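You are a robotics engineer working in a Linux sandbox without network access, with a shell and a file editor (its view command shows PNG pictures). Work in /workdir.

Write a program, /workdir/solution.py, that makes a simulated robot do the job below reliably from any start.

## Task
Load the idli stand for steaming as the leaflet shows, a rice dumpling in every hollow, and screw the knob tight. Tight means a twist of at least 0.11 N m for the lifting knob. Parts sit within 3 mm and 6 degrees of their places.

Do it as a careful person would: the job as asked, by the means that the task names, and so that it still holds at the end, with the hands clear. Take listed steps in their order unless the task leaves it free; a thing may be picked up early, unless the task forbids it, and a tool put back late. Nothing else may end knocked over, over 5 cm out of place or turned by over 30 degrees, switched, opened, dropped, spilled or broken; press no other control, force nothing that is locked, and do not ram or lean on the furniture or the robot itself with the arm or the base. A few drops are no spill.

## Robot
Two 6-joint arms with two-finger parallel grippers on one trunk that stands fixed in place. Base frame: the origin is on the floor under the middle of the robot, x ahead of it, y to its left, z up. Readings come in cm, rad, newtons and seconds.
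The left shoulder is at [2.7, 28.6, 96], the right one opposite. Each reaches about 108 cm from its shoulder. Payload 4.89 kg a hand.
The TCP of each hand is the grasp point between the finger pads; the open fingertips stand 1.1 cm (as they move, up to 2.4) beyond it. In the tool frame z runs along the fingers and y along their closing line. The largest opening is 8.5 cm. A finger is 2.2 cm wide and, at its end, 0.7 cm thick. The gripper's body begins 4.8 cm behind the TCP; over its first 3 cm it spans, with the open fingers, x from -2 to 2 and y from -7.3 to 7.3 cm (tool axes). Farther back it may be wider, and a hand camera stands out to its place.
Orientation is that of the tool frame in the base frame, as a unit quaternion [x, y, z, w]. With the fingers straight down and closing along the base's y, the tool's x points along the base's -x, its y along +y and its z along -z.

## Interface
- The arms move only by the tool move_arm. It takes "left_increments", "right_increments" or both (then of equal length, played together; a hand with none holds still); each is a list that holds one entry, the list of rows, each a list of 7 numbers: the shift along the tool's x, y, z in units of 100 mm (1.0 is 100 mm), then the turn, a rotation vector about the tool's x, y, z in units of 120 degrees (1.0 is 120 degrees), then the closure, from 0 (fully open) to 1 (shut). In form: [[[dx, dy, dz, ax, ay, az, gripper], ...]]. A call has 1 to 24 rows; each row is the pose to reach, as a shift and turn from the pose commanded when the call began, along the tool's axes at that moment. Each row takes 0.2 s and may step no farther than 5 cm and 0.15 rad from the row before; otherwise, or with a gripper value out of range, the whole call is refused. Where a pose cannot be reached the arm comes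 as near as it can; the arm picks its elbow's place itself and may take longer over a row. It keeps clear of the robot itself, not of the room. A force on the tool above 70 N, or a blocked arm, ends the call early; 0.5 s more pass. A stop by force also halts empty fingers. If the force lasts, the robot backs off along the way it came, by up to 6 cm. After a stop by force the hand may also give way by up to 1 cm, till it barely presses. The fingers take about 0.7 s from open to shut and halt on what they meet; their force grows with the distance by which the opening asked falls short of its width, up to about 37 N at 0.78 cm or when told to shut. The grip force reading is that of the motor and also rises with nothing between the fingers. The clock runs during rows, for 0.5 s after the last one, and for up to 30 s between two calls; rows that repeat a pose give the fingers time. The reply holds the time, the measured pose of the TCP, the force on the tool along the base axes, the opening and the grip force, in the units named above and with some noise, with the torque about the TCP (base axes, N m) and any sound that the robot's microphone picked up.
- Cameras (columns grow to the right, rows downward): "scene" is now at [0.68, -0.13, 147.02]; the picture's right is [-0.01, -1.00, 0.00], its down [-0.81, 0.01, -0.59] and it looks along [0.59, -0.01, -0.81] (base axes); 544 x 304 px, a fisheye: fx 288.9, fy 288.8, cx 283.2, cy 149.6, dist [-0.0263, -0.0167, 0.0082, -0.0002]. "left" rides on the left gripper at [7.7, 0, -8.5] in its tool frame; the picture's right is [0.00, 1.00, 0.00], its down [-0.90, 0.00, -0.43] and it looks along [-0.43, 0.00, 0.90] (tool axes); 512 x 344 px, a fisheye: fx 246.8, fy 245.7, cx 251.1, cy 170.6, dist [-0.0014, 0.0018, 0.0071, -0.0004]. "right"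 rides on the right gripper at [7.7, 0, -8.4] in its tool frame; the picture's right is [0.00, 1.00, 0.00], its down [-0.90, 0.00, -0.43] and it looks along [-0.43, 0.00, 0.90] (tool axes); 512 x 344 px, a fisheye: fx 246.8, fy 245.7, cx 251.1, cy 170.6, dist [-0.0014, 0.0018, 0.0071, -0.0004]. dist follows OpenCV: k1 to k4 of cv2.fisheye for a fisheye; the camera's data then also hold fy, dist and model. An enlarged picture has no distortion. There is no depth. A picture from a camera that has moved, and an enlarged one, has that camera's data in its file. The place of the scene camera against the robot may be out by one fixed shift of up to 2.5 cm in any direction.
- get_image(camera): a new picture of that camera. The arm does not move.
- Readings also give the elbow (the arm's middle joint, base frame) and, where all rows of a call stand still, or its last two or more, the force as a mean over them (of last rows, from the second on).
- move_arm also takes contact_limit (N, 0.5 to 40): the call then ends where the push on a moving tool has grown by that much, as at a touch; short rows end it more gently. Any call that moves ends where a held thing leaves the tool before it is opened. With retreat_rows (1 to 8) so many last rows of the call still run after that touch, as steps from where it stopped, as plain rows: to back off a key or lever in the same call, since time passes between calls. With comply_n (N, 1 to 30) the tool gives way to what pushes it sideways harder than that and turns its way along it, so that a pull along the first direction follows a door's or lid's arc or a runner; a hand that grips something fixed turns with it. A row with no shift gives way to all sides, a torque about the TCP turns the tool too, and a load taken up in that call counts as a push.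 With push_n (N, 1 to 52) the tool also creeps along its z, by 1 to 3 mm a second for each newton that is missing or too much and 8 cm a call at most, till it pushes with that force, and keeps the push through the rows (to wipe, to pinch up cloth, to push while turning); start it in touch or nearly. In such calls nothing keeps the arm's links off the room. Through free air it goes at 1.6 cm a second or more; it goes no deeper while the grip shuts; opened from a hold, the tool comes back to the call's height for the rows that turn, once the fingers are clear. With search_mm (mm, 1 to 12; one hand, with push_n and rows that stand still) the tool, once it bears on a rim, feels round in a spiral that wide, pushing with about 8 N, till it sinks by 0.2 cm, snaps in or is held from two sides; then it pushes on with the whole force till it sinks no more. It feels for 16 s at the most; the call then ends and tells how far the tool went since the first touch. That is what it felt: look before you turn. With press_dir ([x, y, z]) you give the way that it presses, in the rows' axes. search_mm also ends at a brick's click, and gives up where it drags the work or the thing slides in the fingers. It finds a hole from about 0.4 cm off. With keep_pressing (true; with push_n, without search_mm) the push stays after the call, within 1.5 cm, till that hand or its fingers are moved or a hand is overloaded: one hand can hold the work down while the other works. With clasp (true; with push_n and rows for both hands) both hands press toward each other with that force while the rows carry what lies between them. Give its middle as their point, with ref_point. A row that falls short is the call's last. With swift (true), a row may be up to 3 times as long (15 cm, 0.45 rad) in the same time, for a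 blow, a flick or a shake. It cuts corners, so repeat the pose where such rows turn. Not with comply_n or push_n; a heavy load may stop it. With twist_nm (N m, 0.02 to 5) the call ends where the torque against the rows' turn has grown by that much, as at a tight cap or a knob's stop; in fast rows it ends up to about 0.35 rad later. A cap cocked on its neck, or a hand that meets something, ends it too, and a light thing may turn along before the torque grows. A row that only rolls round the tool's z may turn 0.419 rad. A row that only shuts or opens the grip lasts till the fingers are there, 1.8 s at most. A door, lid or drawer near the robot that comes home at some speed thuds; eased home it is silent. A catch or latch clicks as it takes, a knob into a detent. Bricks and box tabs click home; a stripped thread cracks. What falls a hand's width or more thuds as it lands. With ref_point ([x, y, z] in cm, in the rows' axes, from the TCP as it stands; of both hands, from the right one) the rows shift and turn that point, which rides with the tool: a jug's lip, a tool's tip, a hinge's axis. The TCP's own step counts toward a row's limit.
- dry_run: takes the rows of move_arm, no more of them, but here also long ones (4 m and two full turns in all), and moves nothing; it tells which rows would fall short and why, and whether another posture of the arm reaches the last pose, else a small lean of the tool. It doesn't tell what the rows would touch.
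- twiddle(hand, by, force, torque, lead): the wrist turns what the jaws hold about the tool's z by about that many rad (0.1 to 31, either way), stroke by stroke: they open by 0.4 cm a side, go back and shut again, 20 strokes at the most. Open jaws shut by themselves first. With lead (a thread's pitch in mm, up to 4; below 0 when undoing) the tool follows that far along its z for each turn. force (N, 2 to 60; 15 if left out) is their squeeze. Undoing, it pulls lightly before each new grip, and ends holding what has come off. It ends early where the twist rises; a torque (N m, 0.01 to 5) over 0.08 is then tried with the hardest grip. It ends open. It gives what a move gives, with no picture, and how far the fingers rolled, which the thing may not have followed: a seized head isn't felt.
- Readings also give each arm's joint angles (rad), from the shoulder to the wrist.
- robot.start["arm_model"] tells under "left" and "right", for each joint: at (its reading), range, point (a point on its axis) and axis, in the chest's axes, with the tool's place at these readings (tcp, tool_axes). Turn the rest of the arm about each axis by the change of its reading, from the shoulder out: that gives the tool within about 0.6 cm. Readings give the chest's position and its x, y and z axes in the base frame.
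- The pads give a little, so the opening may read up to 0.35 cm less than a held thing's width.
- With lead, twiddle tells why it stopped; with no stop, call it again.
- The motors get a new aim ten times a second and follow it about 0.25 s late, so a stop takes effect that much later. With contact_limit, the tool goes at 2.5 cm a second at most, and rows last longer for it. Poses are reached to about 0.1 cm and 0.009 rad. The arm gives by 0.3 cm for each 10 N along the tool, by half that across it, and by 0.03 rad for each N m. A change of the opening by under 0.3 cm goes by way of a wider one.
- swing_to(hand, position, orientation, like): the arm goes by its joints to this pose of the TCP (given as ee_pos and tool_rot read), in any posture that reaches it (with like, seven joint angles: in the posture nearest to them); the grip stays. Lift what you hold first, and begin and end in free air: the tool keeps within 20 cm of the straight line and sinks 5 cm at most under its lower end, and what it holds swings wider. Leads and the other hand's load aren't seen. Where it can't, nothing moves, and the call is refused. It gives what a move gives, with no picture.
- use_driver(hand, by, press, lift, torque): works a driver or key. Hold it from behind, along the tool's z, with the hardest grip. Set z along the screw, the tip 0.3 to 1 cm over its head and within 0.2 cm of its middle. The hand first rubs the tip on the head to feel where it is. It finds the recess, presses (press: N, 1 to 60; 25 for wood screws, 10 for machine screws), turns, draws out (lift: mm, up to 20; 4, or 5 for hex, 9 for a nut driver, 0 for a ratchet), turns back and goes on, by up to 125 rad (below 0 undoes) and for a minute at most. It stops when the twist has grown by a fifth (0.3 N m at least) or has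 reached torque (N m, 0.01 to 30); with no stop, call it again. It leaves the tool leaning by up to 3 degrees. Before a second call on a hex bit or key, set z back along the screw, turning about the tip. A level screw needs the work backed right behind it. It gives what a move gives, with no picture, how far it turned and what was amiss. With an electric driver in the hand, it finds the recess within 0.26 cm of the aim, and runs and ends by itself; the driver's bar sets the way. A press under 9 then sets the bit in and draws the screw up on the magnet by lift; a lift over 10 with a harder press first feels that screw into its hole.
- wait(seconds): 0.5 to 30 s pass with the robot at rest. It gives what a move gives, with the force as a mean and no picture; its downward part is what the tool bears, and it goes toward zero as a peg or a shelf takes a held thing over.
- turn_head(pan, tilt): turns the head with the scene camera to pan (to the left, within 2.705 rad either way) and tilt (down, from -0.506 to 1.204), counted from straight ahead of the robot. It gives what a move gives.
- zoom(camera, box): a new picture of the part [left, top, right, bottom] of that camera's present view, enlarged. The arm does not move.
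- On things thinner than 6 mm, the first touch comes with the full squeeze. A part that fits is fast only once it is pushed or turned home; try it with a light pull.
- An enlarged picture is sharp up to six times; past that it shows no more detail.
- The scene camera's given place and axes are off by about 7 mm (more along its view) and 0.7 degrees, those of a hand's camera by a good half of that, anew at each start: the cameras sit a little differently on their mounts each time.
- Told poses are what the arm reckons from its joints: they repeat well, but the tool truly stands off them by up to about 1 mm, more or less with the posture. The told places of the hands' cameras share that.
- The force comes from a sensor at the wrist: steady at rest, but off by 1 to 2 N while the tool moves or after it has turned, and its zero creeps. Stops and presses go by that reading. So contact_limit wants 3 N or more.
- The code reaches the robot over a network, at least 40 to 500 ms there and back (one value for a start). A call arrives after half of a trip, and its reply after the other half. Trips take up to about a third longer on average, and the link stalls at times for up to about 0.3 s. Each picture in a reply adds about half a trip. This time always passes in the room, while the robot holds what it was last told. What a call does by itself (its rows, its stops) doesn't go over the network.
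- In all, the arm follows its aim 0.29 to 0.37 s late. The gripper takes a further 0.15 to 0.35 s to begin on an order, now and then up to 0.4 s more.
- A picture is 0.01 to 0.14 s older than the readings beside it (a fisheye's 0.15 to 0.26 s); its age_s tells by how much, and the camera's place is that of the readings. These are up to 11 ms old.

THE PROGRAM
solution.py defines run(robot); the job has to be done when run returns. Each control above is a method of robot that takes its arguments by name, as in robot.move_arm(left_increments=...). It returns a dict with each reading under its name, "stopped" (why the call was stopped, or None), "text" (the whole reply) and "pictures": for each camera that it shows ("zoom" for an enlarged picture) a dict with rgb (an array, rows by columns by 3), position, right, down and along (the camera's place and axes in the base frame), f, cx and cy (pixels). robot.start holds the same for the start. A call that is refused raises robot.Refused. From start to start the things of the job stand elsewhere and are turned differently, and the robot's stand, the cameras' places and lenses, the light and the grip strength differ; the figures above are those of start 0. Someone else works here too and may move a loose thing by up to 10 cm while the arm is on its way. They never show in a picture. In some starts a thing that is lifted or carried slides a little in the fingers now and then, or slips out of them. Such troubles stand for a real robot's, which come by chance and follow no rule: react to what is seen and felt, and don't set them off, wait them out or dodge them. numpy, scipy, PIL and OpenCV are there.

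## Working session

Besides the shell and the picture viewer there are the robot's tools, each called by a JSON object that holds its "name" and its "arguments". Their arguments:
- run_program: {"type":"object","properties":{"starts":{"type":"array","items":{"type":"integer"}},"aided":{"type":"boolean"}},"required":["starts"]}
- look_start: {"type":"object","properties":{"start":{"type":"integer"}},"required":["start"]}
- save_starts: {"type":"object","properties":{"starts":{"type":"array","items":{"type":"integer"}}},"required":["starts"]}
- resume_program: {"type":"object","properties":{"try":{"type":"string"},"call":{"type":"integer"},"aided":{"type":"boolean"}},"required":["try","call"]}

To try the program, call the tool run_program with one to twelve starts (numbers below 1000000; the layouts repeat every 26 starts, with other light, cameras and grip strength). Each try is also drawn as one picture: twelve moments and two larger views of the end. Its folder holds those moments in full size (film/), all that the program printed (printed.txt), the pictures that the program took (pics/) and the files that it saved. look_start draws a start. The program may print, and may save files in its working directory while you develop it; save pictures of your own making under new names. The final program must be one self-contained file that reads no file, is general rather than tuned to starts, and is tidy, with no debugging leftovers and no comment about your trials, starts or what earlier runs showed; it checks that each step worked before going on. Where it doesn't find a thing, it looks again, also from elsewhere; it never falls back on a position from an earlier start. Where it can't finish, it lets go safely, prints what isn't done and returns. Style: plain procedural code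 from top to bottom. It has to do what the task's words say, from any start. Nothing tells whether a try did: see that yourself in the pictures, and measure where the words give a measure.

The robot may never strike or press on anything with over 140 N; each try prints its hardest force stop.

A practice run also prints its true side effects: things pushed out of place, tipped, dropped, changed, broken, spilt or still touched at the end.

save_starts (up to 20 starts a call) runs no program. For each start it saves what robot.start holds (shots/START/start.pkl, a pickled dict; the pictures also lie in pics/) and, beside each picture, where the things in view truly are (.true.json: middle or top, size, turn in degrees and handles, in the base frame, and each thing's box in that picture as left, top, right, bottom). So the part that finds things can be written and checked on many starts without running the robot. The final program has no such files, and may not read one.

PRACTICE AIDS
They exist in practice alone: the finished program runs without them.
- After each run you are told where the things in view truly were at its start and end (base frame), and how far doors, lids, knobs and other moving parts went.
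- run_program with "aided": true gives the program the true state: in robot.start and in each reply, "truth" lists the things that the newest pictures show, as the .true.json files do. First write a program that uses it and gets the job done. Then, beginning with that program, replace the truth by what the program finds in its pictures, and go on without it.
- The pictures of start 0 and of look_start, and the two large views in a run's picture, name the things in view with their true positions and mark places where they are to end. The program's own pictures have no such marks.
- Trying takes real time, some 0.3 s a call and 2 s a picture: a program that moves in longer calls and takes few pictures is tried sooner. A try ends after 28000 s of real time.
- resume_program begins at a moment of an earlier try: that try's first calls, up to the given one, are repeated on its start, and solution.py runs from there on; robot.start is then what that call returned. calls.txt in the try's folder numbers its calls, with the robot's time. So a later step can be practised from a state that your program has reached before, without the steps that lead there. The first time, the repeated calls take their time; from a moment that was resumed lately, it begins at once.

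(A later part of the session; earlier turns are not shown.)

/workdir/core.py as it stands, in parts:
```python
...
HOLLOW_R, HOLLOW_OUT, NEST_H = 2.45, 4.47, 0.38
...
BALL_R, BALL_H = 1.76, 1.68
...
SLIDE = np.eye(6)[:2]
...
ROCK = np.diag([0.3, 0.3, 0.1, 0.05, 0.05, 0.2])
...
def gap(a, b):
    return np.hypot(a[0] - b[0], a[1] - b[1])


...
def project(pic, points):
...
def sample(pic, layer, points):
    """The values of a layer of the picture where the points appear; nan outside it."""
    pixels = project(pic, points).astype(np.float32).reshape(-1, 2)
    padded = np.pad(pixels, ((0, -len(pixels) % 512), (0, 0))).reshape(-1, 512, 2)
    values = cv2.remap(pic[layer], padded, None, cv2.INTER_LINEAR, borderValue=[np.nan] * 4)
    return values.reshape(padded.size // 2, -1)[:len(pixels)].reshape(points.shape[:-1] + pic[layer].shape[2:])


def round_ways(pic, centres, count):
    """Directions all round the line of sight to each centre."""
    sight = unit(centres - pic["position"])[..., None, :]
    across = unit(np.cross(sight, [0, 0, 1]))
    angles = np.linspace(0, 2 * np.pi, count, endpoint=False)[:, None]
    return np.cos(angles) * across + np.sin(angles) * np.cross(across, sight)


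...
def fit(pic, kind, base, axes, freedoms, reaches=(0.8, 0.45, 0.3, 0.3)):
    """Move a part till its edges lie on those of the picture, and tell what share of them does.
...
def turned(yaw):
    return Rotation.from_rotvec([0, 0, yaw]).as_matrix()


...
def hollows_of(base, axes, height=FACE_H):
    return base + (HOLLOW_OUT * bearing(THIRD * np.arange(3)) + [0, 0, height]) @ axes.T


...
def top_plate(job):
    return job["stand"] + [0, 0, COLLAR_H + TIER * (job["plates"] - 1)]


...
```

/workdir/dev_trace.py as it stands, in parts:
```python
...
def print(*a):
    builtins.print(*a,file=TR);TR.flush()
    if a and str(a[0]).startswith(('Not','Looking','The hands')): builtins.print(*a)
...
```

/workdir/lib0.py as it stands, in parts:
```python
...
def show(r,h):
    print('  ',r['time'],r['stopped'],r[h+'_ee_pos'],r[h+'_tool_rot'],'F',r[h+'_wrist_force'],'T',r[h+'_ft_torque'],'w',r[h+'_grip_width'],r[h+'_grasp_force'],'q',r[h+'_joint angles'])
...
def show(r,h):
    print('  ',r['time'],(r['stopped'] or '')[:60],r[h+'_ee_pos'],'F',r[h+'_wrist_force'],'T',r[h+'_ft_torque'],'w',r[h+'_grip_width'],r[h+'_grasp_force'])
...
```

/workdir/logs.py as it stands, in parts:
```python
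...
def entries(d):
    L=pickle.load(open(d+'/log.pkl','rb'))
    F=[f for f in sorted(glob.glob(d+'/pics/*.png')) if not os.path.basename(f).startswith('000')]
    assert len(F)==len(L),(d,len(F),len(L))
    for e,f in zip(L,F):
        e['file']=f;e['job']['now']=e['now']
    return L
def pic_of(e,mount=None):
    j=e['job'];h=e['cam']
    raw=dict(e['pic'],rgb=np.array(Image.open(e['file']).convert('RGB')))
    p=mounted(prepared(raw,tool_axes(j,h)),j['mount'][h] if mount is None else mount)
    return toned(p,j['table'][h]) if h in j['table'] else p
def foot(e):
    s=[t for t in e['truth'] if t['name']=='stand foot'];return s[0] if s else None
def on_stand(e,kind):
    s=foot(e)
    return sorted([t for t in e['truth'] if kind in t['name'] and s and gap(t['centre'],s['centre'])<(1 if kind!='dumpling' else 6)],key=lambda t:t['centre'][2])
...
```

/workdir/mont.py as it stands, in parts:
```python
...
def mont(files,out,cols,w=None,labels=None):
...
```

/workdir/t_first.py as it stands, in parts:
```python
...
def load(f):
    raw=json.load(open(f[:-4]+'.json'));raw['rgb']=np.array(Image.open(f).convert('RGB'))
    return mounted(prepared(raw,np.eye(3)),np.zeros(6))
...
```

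```bash
cd /workdir && sed -n 196,208p runs/044_start3005/trace.txt | cut -c1-260; echo; grep -n "choose" runs/044_start3005/trace.txt | cut -c1-200; echo; grep -n -E "choose" runs/044_start3001/trace.txt | cut -c1-200; echo;  sed -n 82,100p runs/044_start3005/trace.txt | cut -c1-220; grep -n "hollow_scores\|true:" runs/044_start3000/trace.txt | grep -B1 hollow_scores | cut -c1-200 | head -90
```

```text
      true: [85.4 -6.4] | pl r0.0 z86.4 y-43 t0 | du r4.4 z87.0 y-45 t0 | du r4.2 z87.0 y76 t0
 577.6 #286 check_stand q0.48  -> [85.33 -6.48 85.04] (yaw 76.2 tilt 2.0)
 577.6 #286 hollow_scores [85.33 -6.48 85.04] (yaw 76.2 tilt 2.0) 0 -> [1.8   nan 1.43]
 577.6 #286 choose dumpling [81.07 -7.75 85.83] None -> -2.14 [95.5 -8.6 76.54 h93 l52] [80.0 -8.0 88.37 h15 l52] right [95.4 -7.5 74. ]
      true: [85.4 -6.4] | pl r0.0 z86.4 y-43 t0 | du r4.4 z87.0 y-45 t0 | du r4.2 z87.0 y76 t0
 582.0 #289 check_stand q0.53  -> [85.36 -6.52 85.03] (yaw 76.3 tilt 1.4)
 588.1 #292 take_hold right foot [85.0 -6.6 90.63 h15 l25] -> None
 594.5 #294 send right -> stopped in row 4 (right hand): contact
 594.5 #294 lower [75.7 -4.7 90.63 h15 l25] -> 0.00
      true: [76.1 -4.5] | pl r0.1 z86.4 y-43 t0 | du r4.4 z87.0 y-44 t0 | du r4.1 z87.0 y74 t0
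 600.3 #298 count_if_on_rod q0.53 knob -> False
 600.3 #298 find_round plate [76.01 -4.56 85.  ] 11 -> [76.14 -4.67 85.  ] (yaw 76.4 tilt 0.0) 0.49
 600.3 #298 hollow_scores [76.13 -4.7  85.  ] (yaw 76.2 tilt 0.0) 0 -> [1.6  0.37 1.51]

12:  69.8 #40 choose plate [85.39 -6.39 75.6 ] -2.72 -> 1.66 [78.7 12.2 78.06 h-29 l36] [84.8 -6.3 79.66 h-7 l36] left [79.24 11.92 74.  ]
15:  75.6 #43 choose plate [85.39 -6.39 75.6 ] -2.72 -> 1.66 [79.6 11.9 78.06 h-29 l36] [84.8 -6.3 79.66 h-7 l36] left [80.15 11.6  74.  ]
26: 102.8 #57 choose dumpling [86.52 -2.07 76.43] None -> 1.57 [94.9 -14.2 76.98 h9 l22] [86.1 -1.7 79.41 h-38 l22] right [ 95.4 -14.1  74. ]
29: 114.6 #61 choose dumpling [86.52 -2.07 76.43] None -> 1.57 [95.5 -14.9 76.98 h9 l22] [86.1 -1.7 79.41 h-38 l22] right [ 96.   -14.82  74.  ]
39: 142.2 #75 choose dumpling [88.6  -9.55 76.43] None -> 1.58 [84.7 -20.5 76.98 h6 l22] [88.4 -10.0 79.41 h69 l22] right [ 85.2 -20.4  74. ]
49: 172.1 #89 choose dumpling [81.08 -7.79 76.43] None -> 1.69 [77.2 -20.5 76.98 h6 l22] [80.6 -7.9 79.41 h15 l22] right [ 77.7 -20.4  74. ]
52: 178.3 #92 choose dumpling [81.08 -7.79 76.43] None -> 1.69 [69.1 -8.9 76.98 h17 l22] [80.6 -7.9 79.41 h15 l22] right [69.6 -8.7 74. ]
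55: 182.7 #95 choose dumpling [81.08 -7.79 76.43] None -> 1.69 [69.8 -9.5 76.98 h16 l22] [80.6 -7.9 79.41 h15 l22] right [70.31 -9.4  74.  ]
65: 209.7 #109 choose spacer [85.35 -6.46 78.4 ] None -> 1.69 [71.2 -2.5 76.84 h21 l27] [85.1 -6.5 81.24 h15 l27] right [71.4 -2.4 74. ]
78: 247.2 #125 choose plate [85.35 -6.46 80.3 ] 1.33 -> 1.68 [98.2 30.8 78.06 h-3 l36] [84.8 -6.3 84.36 h-19 l36] left [98.87 30.81 74.  ]
110: 336.8 #169 choose plate [85.37 -6.45 80.3 ] 1.34 -> 1.68 [94.6 26.8 78.06 h-5 l36] [84.8 -6.2 84.36 h-19 l36] left [95.22 26.74 74.  ]
123: 367.7 #183 choose dumpling [86.41 -2.1  81.13] None -> 1.57 [77.8 -21.1 76.98 h6 l22] [86.0 -1.8 84.11 h-38 l22] right [ 78.3 -21.   74. ]
133: 400.3 #198 choose dumpling [88.59 -9.59 81.13] None -> 1.58 [90.7 -33.0 76.98 h1 l22] [88.4 -10.1 84.11 h69 l22] right [ 91.2 -33.   74. ]
143: 427.5 #212 choose dumpling [81.08 -7.86 81.13] None -> 1.69 [96.7 -31.5 76.98 h-2 l22] [80.6 -8.0 84.11 h15 l22] right [ 97.2 -31.5  74. ]
153: 454.5 #226 choose spacer [85.36 -6.51 83.1 ] None -> 1.69 [69.4 -19.2 76.84 h8 l27] [85.1 -6.6 85.94 h15 l27] right [ 69.6 -19.2  74. ]
164: 479.9 #240 choose plate [85.36 -6.51 85.  ] 1.33 -> 1.68 [74.8 36.4 78.06 h-2 l36] [84.8 -6.3 89.06 h-19 l36] left [75.47 36.38 74.  ]
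179: 517.3 #257 choose dumpling [86.42 -2.09 85.83] None -> 1.63 [104.5 -43.1 76.98 h-8 l22] [86.0 -2.4 88.81 h30 l22] right [105.  -43.2  74. ]
189: 550.4 #272 choose dumpling [88.59 -9.6  85.83] None -> 1.67 [92.5 -53.5 76.98 h-20 l22] [88.1 -9.6 88.81 h1 l22] right [ 93.  -53.7  74. ]
199: 577.6 #286 choose dumpling [81.07 -7.75 85.83] None -> -2.14 [95.5 -8.6 76.54 h93 l52] [80.0 -8.0 88.37 h15 l52] right [95.4 -7.5 74. ]
232: 638.4 #321 choose dumpling [71.85 -5.93 85.83] None -> 1.67 [94.9 -7.7 76.98 h21 l22] [71.3 -6.1 88.81 h18 l22] right [95.4 -7.5 74. ]
242: 669.5 #336 choose knob [76.15 -4.67 88.5 ] None -> 1.69 [96.6 -42.6 77.76 h-9 l15] [75.9 -4.8 92.26 h18 l15] right [ 96.9 -42.6  74. ]

12:  71.3 #40 choose plate [ 77.6  -19.38  75.6 ] -2.84 -> 1.65 [70.2 8.7 78.06 h-37 l36] [77.0 -19.2 79.66 h-16 l36] left [70.69  8.29 74.  ]
15:  77.0 #43 choose plate [ 77.6  -19.38  75.6 ] -2.84 -> 1.65 [70.1 9.5 78.06 h-36 l36] [77.0 -19.2 79.66 h-16 l36] left [70.61  9.12 74.  ]
26: 104.9 #57 choose dumpling [ 79.29 -15.24  76.43] None -> 1.59 [65.2 -20.2 76.98 h8 l22] [78.9 -14.9 79.41 h-46 l22] right [ 65.7 -20.1  74. ]
52: 178.2 #94 choose dumpling [ 80.3  -22.99  76.43] None -> 1.52 [75.6 -30.8 76.98 h87 l22] [80.0 -23.4 79.41 h60 l22] right [ 75.6 -30.3  74. ]
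62: 213.1 #109 choose dumpling [ 73.04 -20.14  76.43] None -> 1.69 [86.5 -31.8 76.98 h-2 l22] [72.5 -20.2 79.41 h7 l22] right [ 87.  -31.8  74. ]
72: 242.5 #123 choose spacer [ 77.45 -19.44  78.4 ] None -> 1.69 [90.7 -26.4 76.84 h1 l27] [77.2 -19.5 81.24 h7 l27] right [ 90.9 -26.4  74. ]
85: 282.0 #139 choose plate [ 77.45 -19.44  80.3 ] 1.19 -> 1.66 [91.5 15.0 78.06 h-25 l36] [76.9 -19.2 84.36 h-21 l36] left [92.03 14.72 74.  ]
102: 328.1 #162 choose dumpling [ 79.27 -15.38  81.13] None -> 1.59 [73.9 -4.1 76.98 h19 l22] [78.9 -15.0 84.11 h-46 l22] right [74.4 -3.9 74. ]
112: 361.8 #177 choose dumpling [ 80.14 -23.01  81.13] None -> 1.59 [62.2 -34.2 76.98 h-2 l22] [79.9 -23.5 84.11 h60 l22] right [ 62.7 -34.2  74. ]
122: 389.7 #191 choose dumpling [ 73.02 -20.01  81.13] None -> 1.70 [72.4 -46.1 77.38 h-15 l22] [72.5 -20.1 84.11 h7 l22] right [ 72.9 -46.2  74.4]
132: 416.9 #205 choose spacer [ 77.45 -19.44  83.1 ] None -> 1.64 [82.0 -55.3 76.84 h-48 l27] [77.2 -19.5 85.94 h7 l27] right [ 82.2 -55.5  74. ]
143: 443.7 #219 choose plate [ 77.45 -19.44  85.  ] 1.17 -> 1.67 [76.5 34.2 78.06 h-3 l36] [76.9 -19.2 89.06 h-25 l36] left [77.16 34.17 74.  ]
156: 475.7 #234 choose dumpling [ 79.29 -15.39  85.83] None -> 1.67 [91.3 -47.3 76.98 h-13 l22] [78.8 -15.6 88.81 h22 l22] right [ 91.8 -47.4  74. ]
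166: 508.1 #249 choose dumpling [ 80.11 -23.03  85.83] None -> 1.66 [61.9 -53.4 76.98 h-5 l22] [79.6 -23.0 88.81 h-8 l22] right [ 62.4 -53.4  74. ]
176: 533.5 #263 choose dumpling [ 73.01 -19.94  85.83] None -> 1.67 [101.5 -55.4 76.98 h-16 l22] [72.5 -20.0 88.81 h7 l22] right [102.  -55.5  74. ]
186: 560.5 #277 choose knob [ 77.45 -19.44  88.5 ] None -> 1.69 [85.2 -3.7 77.76 h17 l15] [77.1 -19.5 92.26 h7 l15] right [85.5 -3.6 74. ]
225: 675.4 #338 choose knob [ 77.5  -19.45  88.5 ] None -> 1.70 [74.3 -41.2 78.16 h-11 l15] [77.2 -19.5 92.26 h7 l15] right [ 74.65 -41.25  74.4 ]

Looking again, as the fingers did not get hold of the plate.
      true: [85.4 -6.4] | pl r0.0 z77.0 y-163 t0 | du r4.5 z77.6 y-161 t0 | sp r0.0 z79.3 y0 t0 | du r4.5 z77.6 y-45 t0 | du r4.3 z77.6 y77 t0
 279.3 #138 find_round plate [85.35 -6.46 80.3 ] 0.90 -> [83.5  -6.19 80.3 ] (yaw 30.1 tilt 0.0) 0.16
 279.3 #138 count_if_on_rod q0.11 plate -> False
 279.3 #138 find_round plate [85.35 -6.46 75.6 ] 11 -> [85.37 -6.53 75.6 ] (yaw 76.4 tilt 0.0) 0.46
 279.3 #138 hollow_scores [85.34 -6.58 75.6 ] (yaw 76.1 tilt 0.0) 0 -> [1.66 1.47 1.69]
      true: [85.4 -6.4] | pl r0.0 z77.0 y-163 t0 | du r4.5 z77.6 y-161 t0 | sp r0.0 z79.3 y0 t0 | du r4.5 z77.6 y-45 t0 | du r4.3 z77.6 y77 t0
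 282.5 #140 find_round plate [85.34 -6.58 80.3 ] 0.90 -> [85.83 -7.33 80.3 ] (yaw 45.9 tilt 0.0) 0.12
 282.5 #140 count_if_on_rod q0.11 plate -> False
 282.5 #140 find_round plate [85.34 -6.58 75.6 ] 11 -> [85.36 -6.44 75.6 ] (yaw 76.6 tilt 0.0) 0.49
 282.5 #140 hollow_scores [85.35 -6.45 75.61] (yaw 76.6 tilt 0.0) 0 -> [1.63 1.54 1.6 ]
      true: [85.4 -6.4] | pl r0.0 z77.0 y-163 t0 | du r4.5 z77.6 y-161 t0 | sp r0.0 z79.3 y0 t0 | du r4.5 z77.6 y-45 t0 | du r4.3 z77.6 y77 t0
      true: [85.4 -6.4] | pl r0.0 z77.0 y-163 t0 | du r4.5 z77.6 y-161 t0 | sp r0.0 z79.3 y0 t0 | du r4.5 z77.6 y-45 t0 | du r4.3 z77.6 y77 t0
      true: [85.4 -6.4] | pl r0.0 z77.0 y-163 t0 | du r4.5 z77.6 y-161 t0 | sp r0.0 z79.3 y0 t0 | du r4.5 z77.6 y-45 t0 | du r4.3 z77.6 y77 t0
      true: [85.4 -6.4] | pl r0.0 z77.0 y-163 t0 | du r4.5 z77.6 y-161 t0 | sp r0.0 z79.3 y0 t0 | du r4.5 z77.6 y-45 t0 | du r4.3 z77.6 y77 t0
      true: [85.4 -6.4] | pl r0.0 z77.0 y-163 t0 | du r4.5 z77.6 y-161 t0 | sp r0.0 z79.3 y0 t0 | du r4.5 z77.6 y-45 t0 | du r4.3 z77.6 y77 t0
      true: [85.4 -6.4] | pl r0.0 z77.0 y-163 t0 | du r4.5 z77.6 y-161 t0 | sp r0.0 z79.3 y0 t0 | du r4.5 z77.6 y-45 t0 | du r4.3 z77.6 y77 t0
      true: [85.4 -6.4] | pl r0.0 z77.0 y-163 t0 | du r4.5 z77.6 y-161 t0 | sp r0.0 z79.3 y0 t0 | du r4.5 z77.6 y-45 t0 | du r4.3 z77.6 y77 t0
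      true: [85.4 -6.4] | pl r0.0 z77.0 y-163 t0 | du r4.5 z77.6 y-161 t0 | sp r0.0 z79.3 y0 t0 | du r4.5 z77.6 y-45 t0 | du r4.3 z77.6 y77 t0
52:      true: [83.9 -9.4] | pl r0.0 z77.0 y-158 t0 | du r4.2 z77.6 y83 t0
54: 243.0 #111 hollow_scores [83.89 -9.58 75.67] (yaw 81.9 tilt 1.8) 0 -> [0.04 0.37 0.43]
56:      true: [83.9 -9.4] | pl r0.0 z77.0 y-158 t0 | du r4.2 z77.6 y83 t0
58: 250.2 #115 hollow_scores [84.   -9.54 75.63] (yaw 82.4 tilt 0.0) 0 -> [1.24 0.26 0.27]
59:      true: [83.9 -9.4] | pl r0.0 z77.0 y-158 t0 | du r4.2 z77.6 y83 t0
61: 253.8 #117 hollow_scores [84.04 -9.52 75.62] (yaw 82.2 tilt 0.0) 0 -> [1.28 0.46 0.25]
--
78:      true: [83.9 -9.4] | pl r0.0 z77.0 y-158 t0 | du r4.7 z77.6 y-39 t4 | du r4.2 z77.6 y83 t0
80: 324.6 #149 hollow_scores [83.9  -9.56 75.63] (yaw 83.1 tilt 1.7) 0 -> [1.29 0.62 1.53]
--
88:      true: [83.9 -9.4] | pl r0.0 z77.0 y-158 t0 | du r4.7 z77.6 y-39 t3 | du r4.7 z77.6 y-156 t0 | du r4.2 z77.6 y83 t0
90: 356.2 #163 hollow_scores [83.95 -9.5  75.69] (yaw 82.4 tilt 1.5) 0 -> [1.36 0.46 1.43]
92:      true: [83.9 -9.4] | pl r0.0 z77.0 y-158 t0 | du r4.7 z77.6 y-39 t3 | du r4.7 z77.6 y-156 t0 | du r4.2 z77.6 y83 t0
95: 360.2 #166 hollow_scores [84.01 -9.54 75.62] (yaw 82.5 tilt 0.0) 0 -> [1.32 0.3  1.49]
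96:      true: [83.9 -9.4] | pl r0.0 z77.0 y-158 t0 | du r4.7 z77.6 y-39 t3 | du r4.7 z77.6 y-156 t0 | du r4.2 z77.6 y83 t0
99: 363.8 #168 hollow_scores [84.04 -9.49 75.62] (yaw 82.2 tilt 0.0) 0 -> [1.41 1.15 1.16]
--
110:      true: [83.9 -9.4] | pl r0.0 z77.0 y-158 t0 | du r4.7 z77.6 y-39 t3 | du r4.7 z77.6 y-156 t0 | du r4.2 z77.6 y83 t0
119: 440.7 #201 hollow_scores [84.02 -9.42 75.6 ] (yaw 82.4 tilt 0.0) 0 -> [1.32 1.21 1.78]
121: 444.4 #203 hollow_scores [84.04 -9.4  75.6 ] (yaw 82.5 tilt 0.0) 0 -> [1.45 1.26 1.46]
--
177:      true: [83.9 -9.4] | du r4.2 z82.3 y84 t2 | pl r0.1 z81.7 y-156 t0
179: 632.8 #288 hollow_scores [83.89 -9.59 80.4 ] (yaw 83.3 tilt 1.2) 0 -> [0.62 0.41 0.56]
181:      true: [83.9 -9.4] | du r4.2 z82.3 y84 t2 | pl r0.1 z81.7 y-156 t0
183: 640.2 #292 hollow_scores [83.99 -9.59 80.32] (yaw 83.3 tilt 0.0) 0 -> [1.06 0.24 0.01]
184:      true: [83.9 -9.4] | du r4.2 z82.3 y84 t2 | pl r0.1 z81.7 y-156 t0
186: 643.9 #294 hollow_scores [83.96 -9.48 80.32] (yaw 83.8 tilt 0.0) 0 -> [1.19 0.41 0.24]
--
203:      true: [83.9 -9.4] | du r4.2 z82.3 y84 t2 | du r4.3 z82.3 y-39 t3 | pl r0.1 z81.7 y-156 t0
205: 712.4 #326 hollow_scores [83.83 -9.51 80.39] (yaw 83.9 tilt 2.3) 0 -> [0.5  0.42 0.24]
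207:      true: [83.9 -9.4] | du r4.2 z82.3 y84 t2 | du r4.3 z82.3 y-39 t3 | pl r0.1 z81.7 y-156 t0
209: 717.4 #329 hollow_scores [83.98 -9.55 80.32] (yaw 83.8 tilt 0.0) 0 -> [1.14 0.31 1.41]
210:      true: [83.9 -9.4] | du r4.2 z82.3 y84 t2 | du r4.3 z82.3 y-39 t3 | pl r0.1 z81.7 y-156 t0
212: 721.1 #331 hollow_scores [84.   -9.48 80.32] (yaw 83.9 tilt 0.0) 0 -> [1.21 0.51 1.15]
--
229:      true: [83.9 -9.4] | du r4.2 z82.3 y84 t2 | du r4.3 z82.3 y-39 t3 | pl r0.1 z81.7 y-156 t0 | du r4.4 z82.3 y-155 t0
231: 788.8 #363 hollow_scores [83.97 -9.45 80.41] (yaw 83.9 tilt 0.9) 0 -> [1.47 1.46 1.66]
--
267:      true: [83.9 -9.4] | du r4.1 z87.0 y83 t4 | pl r0.0 z86.4 y-37 t0
269: 901.2 #415 hollow_scores [83.92 -9.63 85.12] (yaw 82.6 tilt 0.6) 0 -> [1.31  nan 0.55]
--
277:      true: [83.9 -9.4] | du r4.1 z87.0 y83 t4 | pl r0.0 z86.4 y-37 t0 | du r4.3 z87.0 y-40 t0
279: 930.3 #429 hollow_scores [83.85 -9.47 85.12] (yaw 82.7 tilt 1.0) 0 -> [1.03 0.06 0.98]
281:      true: [83.9 -9.4] | du r4.1 z87.0 y83 t4 | pl r0.0 z86.4 y-37 t0 | du r4.3 z87.0 y-40 t0
284: 933.5 #431 hollow_scores [83.97 -9.56 85.02] (yaw 82.5 tilt 0.0) 0 -> [1.29 0.32 1.51]
285:      true: [83.9 -9.4] | du r4.1 z87.0 y83 t4 | pl r0.0 z86.4 y-37 t0 | du r4.3 z87.0 y-40 t0
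288: 937.2 #433 hollow_scores [84.   -9.49 85.02] (yaw 83.6 tilt 0.0) 0 -> [1.21 0.16 1.17]
--
305:      true: [83.9 -9.4] | du r4.4 z87.0 y-155 t0 | du r4.1 z87.0 y83 t3 | pl r0.0 z86.4 y-37 t0 | du r4.3 z87.0 y-40 t0
307:1004.5 #465 hollow_scores [83.98 -9.46 85.11] (yaw 82.7 tilt 1.2) 0 -> [1.4  1.45 1.88]
```

```bash
cd /workdir && cat t_occ.py; ls -d runs/*/log.pkl | wc -l; ls -d runs/*/log.pkl | cut -d/ -f2 | tr '\n' ' '; nproc; cat mont.py
```

```text
import sys
from logs import *
R=[]
for d in sys.argv[1:]:
    try: L=entries(d)
    except Exception as x: print(d,x);continue
    for e in L:
        j=e['job']
        if e['tag'] not in('fill_hollow','thread','inspect_stand','turn_plate') or j['held'] or not j['plates'] or not foot(e): continue
        if e['tag']=='thread' and j['plates']<3 and len(j['filled'])==3 and 'knobs' in j and j['plates']==j['spacers']: continue
        p=pic_of(e);base,axes,q=fit(p,'plate',top_plate(j),turned(j['yaw']),ROCK)
        if gap(base,j['stand'])>.6 or q<.25: continue
        if [t for t in on_stand(e,'plate') if t['centre'][2]>base[2]+3]: continue
        for k,n in enumerate(hollows_of(base,axes,NEST_H)):
            lab=any(np.linalg.norm(np.array(t['centre'])-n-[0,0,BALL_H])<1.2 for t in e['truth'] if 'dumpling' in t['name'])
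            if lab!=(k in j['filled']) and not(e['tag']=='inspect_stand' and lab): continue
            b,_,qq=fit(p,'dumpling',n,np.eye(3),SLIDE,(.45,.3))
            c=n+[0,0,BALL_H];w=round_ways(p,c,4);s=np.linspace(-3,3,49)
            G=c+s[None,:,None]*w[0]+s[:,None,None]*w[1]
            eye=p['position'];kn=bool(on_stand(e,'knob'))
            R.append(dict(lab=lab,q=qq,rgb=sample(p,'rgb',G),table=j['table'][e['cam']],d=d,n=e['n'],k=k,tag=e['tag'],c=c,eye=eye,base=base,knob=kn,shift=b-n,pix=project(p,c)))
pickle.dump(R,open('/tmp/occ.pkl','wb'));print(len(R),sum(r['lab'] for r in R))
97
012_start1 012_start16 013_start26 013_start29 013_start32 013_start33 013_start39 013_start40 013_start43 013_start47 013_start48 013_start51 014_start0 016_start0 016_start1 016_start2 016_start3 017_start10 017_start11 017_start4 017_start5 017_start6 017_start7 017_start8 017_start9 019_start0 019_start1 019_start4 019_start6 022_start12 022_start13 022_start14 022_start15 022_start17 022_start18 022_start19 022_start20 023_start21 023_start22 023_start23 023_start24 023_start25 023_start52 023_start54 023_start55 024_start0 024_start1 024_start2 024_start3 024_start4 024_start5 025_start6 025_start7 025_start8 025_start9 026_start22 026_start55 026_start56 026_start57 026_start58 026_start59 029_start60 029_start61 029_start62 029_start63 033_start60 033_start64 033_start65 034_start66 034_start67 034_start68 034_start69 034_start70 034_start71 037_start1002 037_start1011 040_start72 040_start73 040_start74 040_start75 041_start72 041_start75 041_start76 041_start77 041_start78 041_start79 041_start80 041_start81 042_start72 042_start75 042_start81 042_start82 042_start83 042_start84 044_start3000 044_start3001 044_start3005 2
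import sys,cv2,numpy as np
def mont(files,out,cols,w=None,labels=None):
    ims=[cv2.imread(f) if isinstance(f,str) else f for f in files]
    if w: ims=[cv2.resize(i,(w,int(i.shape[0]*w/i.shape[1])),interpolation=cv2.INTER_AREA) for i in ims]
    H=max(i.shape[0] for i in ims);W=max(i.shape[1] for i in ims)
    rows=(len(ims)+cols-1)//cols
    M=np.zeros((rows*H,cols*W,3),np.uint8)
    for k,i in enumerate(ims):
        i=i.copy()
        lab=labels[k] if labels else (files[k].split('/')[-1][:-4] if isinstance(files[k],str) else str(k))
        cv2.putText(i,lab,(3,14),cv2.FONT_HERSHEY_SIMPLEX,0.45,(0,255,255),1)
        M[k//cols*H:k//cols*H+i.shape[0],k%cols*W:k%cols*W+i.shape[1]]=i
    cv2.imwrite(out,M)
if __name__=='__main__':
    mont(sys.argv[4:],sys.argv[1],int(sys.argv[2]),int(sys.argv[3]) or None)
```

```bash
cd /workdir && cat > t_occ2.py <<'EOF'
import sys
from logs import *
from multiprocessing import Pool
def one(d):
    R=[]
    try: L=entries(d)
    except Exception as x: print(d,x);return R
    for e in L:
        j=e['job']
        if e['tag'] not in('fill_hollow','inspect_stand') or not j.get('plates') or not foot(e): continue
        if e['tag']=='inspect_stand' and j['held']: continue
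        try:
            p=pic_of(e);base,axes,q=fit(p,'plate',top_plate(j),turned(j['yaw']),ROCK)
        except Exception as x: continue
        if gap(base,j['stand'])>.6 or q<.25: continue
        if [t for t in on_stand(e,'plate') if t['centre'][2]>base[2]+3]: continue
        for k,n in enumerate(hollows_of(base,axes,NEST_H)):
            lab=any(np.linalg.norm(np.array(t['centre'])-n-[0,0,BALL_H])<1.2 for t in e['truth'] if 'dumpling' in t['name'])
            if lab!=(k in j['filled']) and not lab: continue
            c=n+[0,0,BALL_H]
            pix=project(p,c)
            if pix[1]>185: continue
            rings = c + BALL_R * np.multiply.outer([0.4, 0.6, 0.8, 1.0], round_ways(p, c, 24))
            cream, light = np.percentile(sample(p, "yellow", rings[:3]), 80), sample(p, "colour", rings)[..., 2]
            shading = np.median(light[:2, 2:11]) - np.median(light[2:, 16:21])
            b,_,qq=fit(p,'dumpling',n,np.eye(3),SLIDE,(.45,.3))
            w=round_ways(p,c,4);s=np.linspace(-3,3,49)
            G=c+s[None,:,None]*w[0]+s[:,None,None]*w[1]
            R.append(dict(lab=lab,q=qq,cream=cream,shading=shading,rgb=sample(p,'rgb',G),table=j['table'][e['cam']],d=d,n=e['n'],k=k,tag=e['tag'],held=j['held'],
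               c=c,eye=p['position'],base=base,axes=axes,knob=bool(on_stand(e,'knob')),shift=b-n,pix=pix,cam=e['cam']))
    return R
if __name__=='__main__':
    R=sum(Pool(2).map(one,sys.argv[1:]),[])
    pickle.dump(R,open('/tmp/occ2.pkl','wb'));print(len(R),sum(r['lab'] for r in R))
EOF
time python3 t_occ2.py $(ls -d runs/02[2-9]*/ runs/03*/ runs/04*/ | sed 's#/$##' | while read d; do [ -f $d/log.pkl ] && echo $d; done)
cat > /tmp/a.py <<'EOF'
import pickle,numpy as np,cv2,sys
sys.path.insert(0,'/workdir')
from mont import mont
R=[r for r in pickle.load(open('/tmp/occ2.pkl','rb')) if not r['knob'] and np.isfinite(r['rgb']).all()]
for r in R: r['s']=10*r['cream']+r['q']+r['shading']/4
F=sorted([r for r in R if r['lab']],key=lambda r:r['s']);E=sorted([r for r in R if not r['lab']],key=lambda r:-r['s'])
print(len(F),len(E),sum(r['s']<1.03 for r in F),sum(r['s']>1.03 for r in E))
from collections import Counter
print(Counter(r['d'] for r in F if r['s']<1.03));print(Counter(r['d'] for r in E if r['s']>.93))
S=F[:40]+E[:20]+[r for r in E if '3000' in r['d']][::3][:20]
mont([cv2.resize(r['rgb'][::-1,:,::-1].astype(np.uint8),(147,147),interpolation=cv2.INTER_CUBIC) for r in S],'/tmp/show.png',10,None,labels=['%d %.2f %.2f %.1f'%(r['lab'],10*r['cream'],r['q'],r['shading']/4) for r in S])
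EOF
python3 /tmp/a.py
```

```text
3488 2133
2119 1106 16 0
Counter({'runs/044_start3000': 9, 'runs/033_start60': 2, 'runs/029_start62': 2, 'runs/029_start63': 1, 'runs/022_start19': 1, 'runs/044_start3001': 1})
Counter()
real	0m15.456s
user	0m28.023s
sys	0m0.678s
```

View /tmp/show.png

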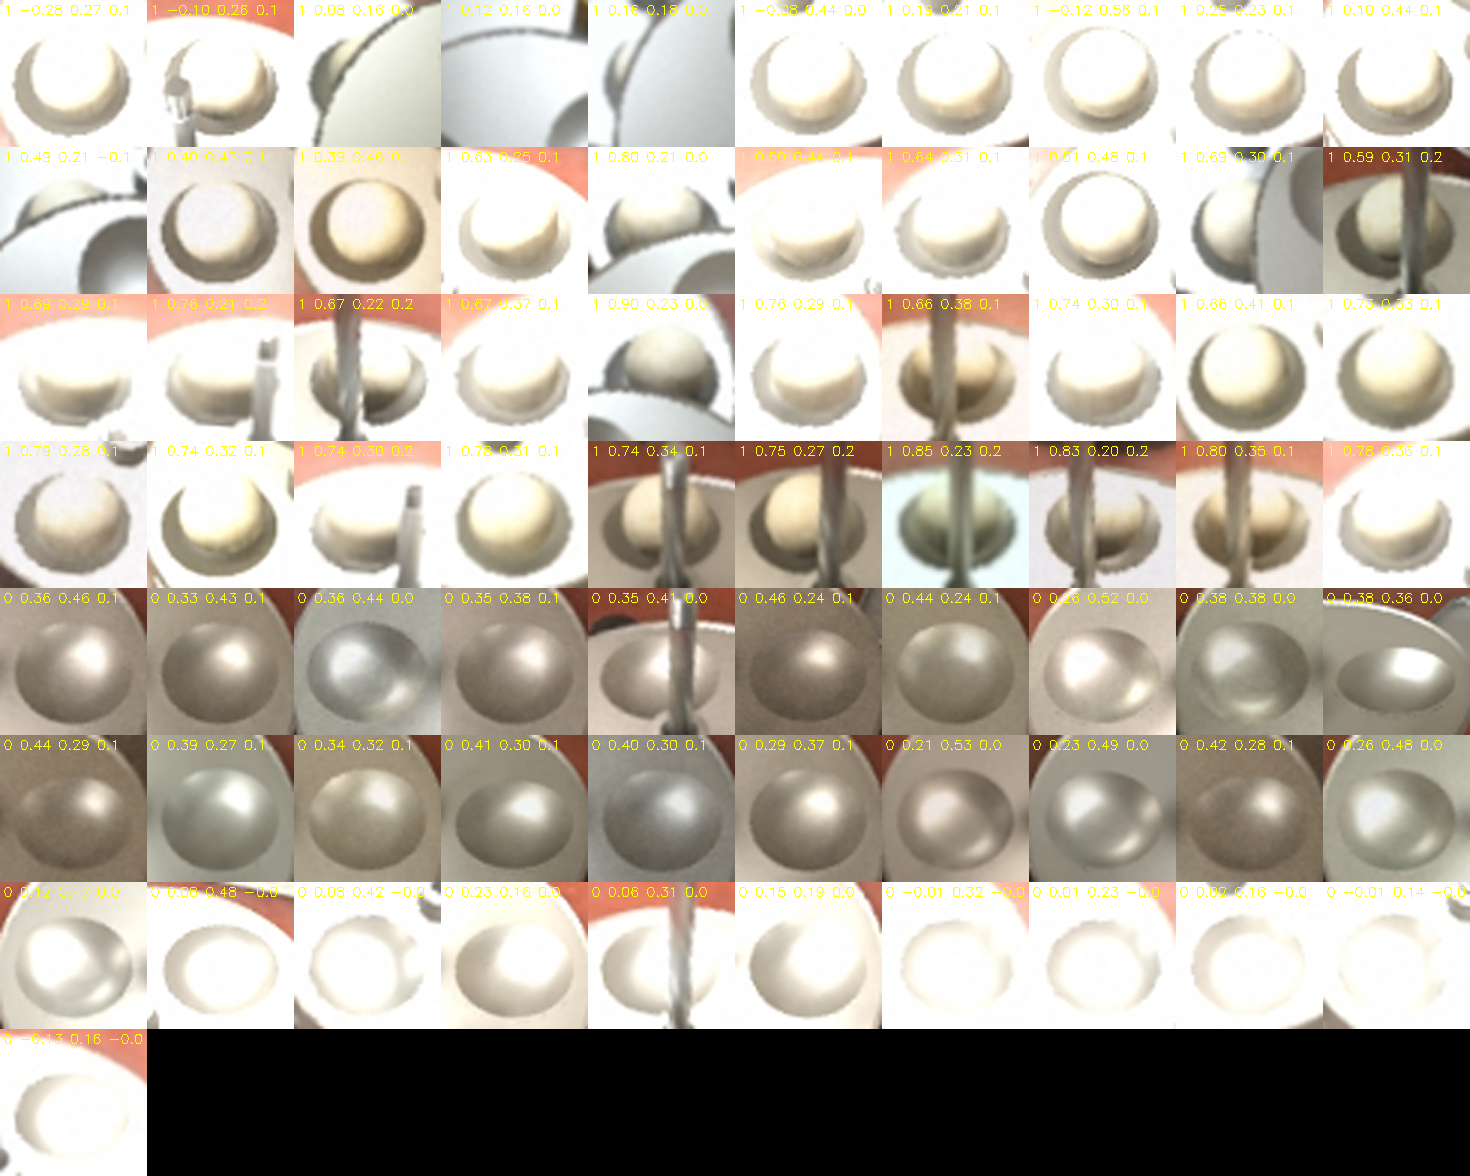

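```bash
cd /workdir && cat > /tmp/a.py <<'EOF'
import pickle,numpy as np,cv2,sys
from scipy.ndimage import map_coordinates as mc
R=[r for r in pickle.load(open('/tmp/occ2.pkl','rb')) if not r['knob'] and np.isfinite(r['rgb']).all() and r['held']!='plate' and not(r['d'][5:8] in('029','033') and r['tag']=='inspect_stand')]
ang=np.linspace(0,2*np.pi,24,endpoint=False)
rad=np.array([.4,.6,.7,.8,.9,1.0])
for r in R:
    l=np.log(r['rgb']+8);col=np.dstack([l[...,0]-l[...,1],l[...,1]-l[...,2],l[...,1]])-r['table']
    y=col[...,1]+.17*(-col[...,0]/.49)
    X=24+8*1.76*np.outer(rad,np.cos(ang));Y=24+8*1.76*np.outer(rad,np.sin(ang))
    r['y']=mc(y,[Y,X],order=1);r['l']=mc(col[...,2],[Y,X],order=1)
lab=np.array([r['lab'] for r in R]);Y=np.array([r['y'] for r in R]);q=np.array([r['q'] for r in R]);sh=np.array([r['shading'] for r in R])/4
def rep(n,s):
    F=np.sort(s[lab]);E=np.sort(s[~lab])[::-1]
    print('%-28s F %s  E %s  gap %.2f'%(n,F[[0,1,2,4,9,20,100]].round(2),E[[0,1,2,4,9,20,100]].round(2),(F[2]-E[2])))
P=lambda a,p:10*np.percentile(a.reshape(len(a),-1),p,axis=1)
rep('old',P(Y[:,[0,1,3]],80)+q+sh)
for p in (80,90,95):
    rep('all %d'%p,P(Y[:,[0,1,3,4]],p)+q+sh)
for rs in ([1,2,3],[2,3,4],[1,2,3,4],[1,3,5],[3,5],[1,3]):
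  for p in (70,80,90):
    rep('low %s %d'%(rs,p),P(Y[:,rs][:,:,13:24],p)+q+sh)
s=10*np.median(Y[:,:,13:24],2).max(1);rep('best ring',s+q+sh);rep('best ring q/2',s+q/2+sh);rep('best ring no q',s+sh)
s=10*np.mean(Y[:,:,13:24],2).max(1);rep('best ring mean',s+q+sh)
s=10*np.median(Y[:,:,13:24].max(1),1);rep('radial max',s+q+sh);rep('radial max q/2',s+q/2+sh)
s=10*np.median(Y[:,[0,1,3,5],13:24].max(1),1);rep('radial max4',s+q+sh);rep('radial max4 q/2',s+q/2+sh)
s=10*np.percentile(Y[:,[0,1,3,5],13:24].max(1),70,1);rep('radial max4 70',s+q+sh);rep('radial max4 70 q/2',s+q/2+sh)
s=10*np.percentile(Y[:,[0,1,3,5]].max(1),75,1);rep('radial max4 all 75',s+q+sh);rep('radial max4 all 75 q/2',s+q/2+sh)
pickle.dump(R,open('/tmp/occ3.pkl','wb'))
EOF
python3 /tmp/a.py
```

```text
old                          F [0.05 0.26 0.42 0.52 0.97 1.16 1.4 ]  E [0.9  0.85 0.83 0.8  0.78 0.74 0.66]  gap -0.41
all 80                       F [0.51 0.68 0.94 1.01 1.12 1.23 1.42]  E [0.91 0.88 0.87 0.85 0.81 0.77 0.7 ]  gap 0.07
all 90                       F [1.16 1.17 1.17 1.22 1.29 1.39 1.53]  E [1.02 0.96 0.95 0.93 0.9  0.85 0.77]  gap 0.22
all 95                       F [1.22 1.26 1.26 1.29 1.33 1.46 1.61]  E [1.05 1.03 1.02 1.   0.96 0.9  0.82]  gap 0.24
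low [1, 2, 3] 70             F [0.7  0.97 1.11 1.16 1.24 1.34 1.5 ]  E [0.92 0.89 0.88 0.85 0.83 0.78 0.66]  gap 0.23
low [1, 2, 3] 80             F [0.88 1.07 1.18 1.26 1.29 1.39 1.55]  E [0.98 0.94 0.91 0.9  0.85 0.82 0.7 ]  gap 0.27
low [1, 2, 3] 90             F [1.11 1.14 1.22 1.29 1.36 1.46 1.62]  E [1.02 1.01 0.99 0.94 0.89 0.86 0.75]  gap 0.22
low [2, 3, 4] 70             F [1.15 1.16 1.18 1.24 1.27 1.39 1.52]  E [0.95 0.95 0.91 0.9  0.85 0.82 0.71]  gap 0.27
low [2, 3, 4] 80             F [1.21 1.22 1.26 1.28 1.31 1.44 1.58]  E [1.   0.99 0.96 0.92 0.89 0.86 0.74]  gap 0.31
low [2, 3, 4] 90             F [1.24 1.3  1.32 1.33 1.37 1.49 1.63]  E [1.04 1.04 1.03 0.99 0.94 0.9  0.79]  gap 0.28
low [1, 2, 3, 4] 70          F [0.94 1.11 1.16 1.22 1.25 1.36 1.51]  E [0.93 0.92 0.88 0.87 0.85 0.8  0.69]  gap 0.28
low [1, 2, 3, 4] 80          F [1.17 1.19 1.2  1.26 1.3  1.43 1.56]  E [0.99 0.96 0.93 0.91 0.87 0.83 0.72]  gap 0.26
low [1, 2, 3, 4] 90          F [1.23 1.27 1.31 1.32 1.36 1.49 1.63]  E [1.03 1.03 1.   0.99 0.93 0.89 0.77]  gap 0.31
low [1, 3, 5] 70             F [1.08 1.14 1.18 1.2  1.24 1.34 1.47]  E [0.99 0.95 0.92 0.88 0.86 0.82 0.72]  gap 0.25
low [1, 3, 5] 80             F [1.18 1.19 1.21 1.25 1.3  1.39 1.54]  E [1.04 1.01 0.96 0.93 0.89 0.87 0.76]  gap 0.25
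low [1, 3, 5] 90             F [1.22 1.26 1.26 1.3  1.35 1.46 1.6 ]  E [1.09 1.08 1.02 1.01 0.95 0.92 0.82]  gap 0.24
low [3, 5] 70                F [1.07 1.16 1.17 1.19 1.24 1.3  1.44]  E [1.02 1.01 0.96 0.92 0.89 0.86 0.76]  gap 0.21
low [3, 5] 80                F [1.21 1.22 1.24 1.25 1.29 1.36 1.51]  E [1.07 1.06 1.   0.96 0.93 0.89 0.8 ]  gap 0.25
low [3, 5] 90                F [1.24 1.27 1.3  1.31 1.33 1.44 1.58]  E [1.11 1.09 1.07 1.04 0.99 0.95 0.85]  gap 0.23
low [1, 3] 70                F [0.71 0.98 1.01 1.15 1.24 1.32 1.5 ]  E [0.9  0.89 0.87 0.86 0.82 0.77 0.66]  gap 0.14
low [1, 3] 80                F [1.03 1.11 1.21 1.22 1.26 1.38 1.55]  E [0.98 0.93 0.91 0.9  0.85 0.82 0.7 ]  gap 0.29
low [1, 3] 90                F [1.17 1.2  1.22 1.27 1.34 1.46 1.61]  E [1.04 1.01 0.96 0.94 0.89 0.87 0.75]  gap 0.26
best ring                    F [1.17 1.2  1.2  1.22 1.25 1.35 1.5 ]  E [1.   1.   0.94 0.93 0.89 0.85 0.75]  gap 0.26
best ring q/2                F [1.01 1.06 1.07 1.1  1.11 1.16 1.32]  E [0.81 0.79 0.77 0.76 0.74 0.7  0.61]  gap 0.30
best ring no q               F [0.76 0.86 0.88 0.9  0.96 0.98 1.11]  E [0.64 0.63 0.62 0.62 0.6  0.58 0.47]  gap 0.26
best ring mean               F [1.04 1.06 1.06 1.12 1.17 1.23 1.42]  E [0.99 0.97 0.92 0.9  0.87 0.84 0.74]  gap 0.14
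radial max                   F [1.19 1.22 1.24 1.25 1.3  1.39 1.55]  E [1.07 1.   0.97 0.94 0.91 0.87 0.77]  gap 0.27
radial max q/2               F [1.03 1.08 1.11 1.12 1.15 1.21 1.36]  E [0.85 0.81 0.8  0.79 0.76 0.74 0.63]  gap 0.31
radial max4                  F [1.16 1.17 1.22 1.23 1.3  1.37 1.52]  E [1.07 1.   0.94 0.94 0.89 0.87 0.76]  gap 0.28
radial max4 q/2              F [1.01 1.03 1.07 1.11 1.12 1.18 1.34]  E [0.85 0.81 0.79 0.77 0.76 0.72 0.62]  gap 0.27
radial max4 70               F [1.22 1.25 1.26 1.29 1.33 1.45 1.6 ]  E [1.08 1.06 1.02 1.   0.96 0.92 0.82]  gap 0.24
radial max4 70 q/2           F [1.06 1.11 1.12 1.14 1.19 1.27 1.43]  E [0.89 0.88 0.87 0.87 0.79 0.77 0.66]  gap 0.25
radial max4 all 75           F [1.16 1.18 1.18 1.19 1.28 1.33 1.51]  E [1.03 1.03 1.   0.95 0.92 0.89 0.8 ]  gap 0.18
radial max4 all 75 q/2       F [1.01 1.05 1.06 1.07 1.1  1.16 1.32]  E [0.84 0.82 0.81 0.79 0.76 0.72 0.64]  gap 0.25
```

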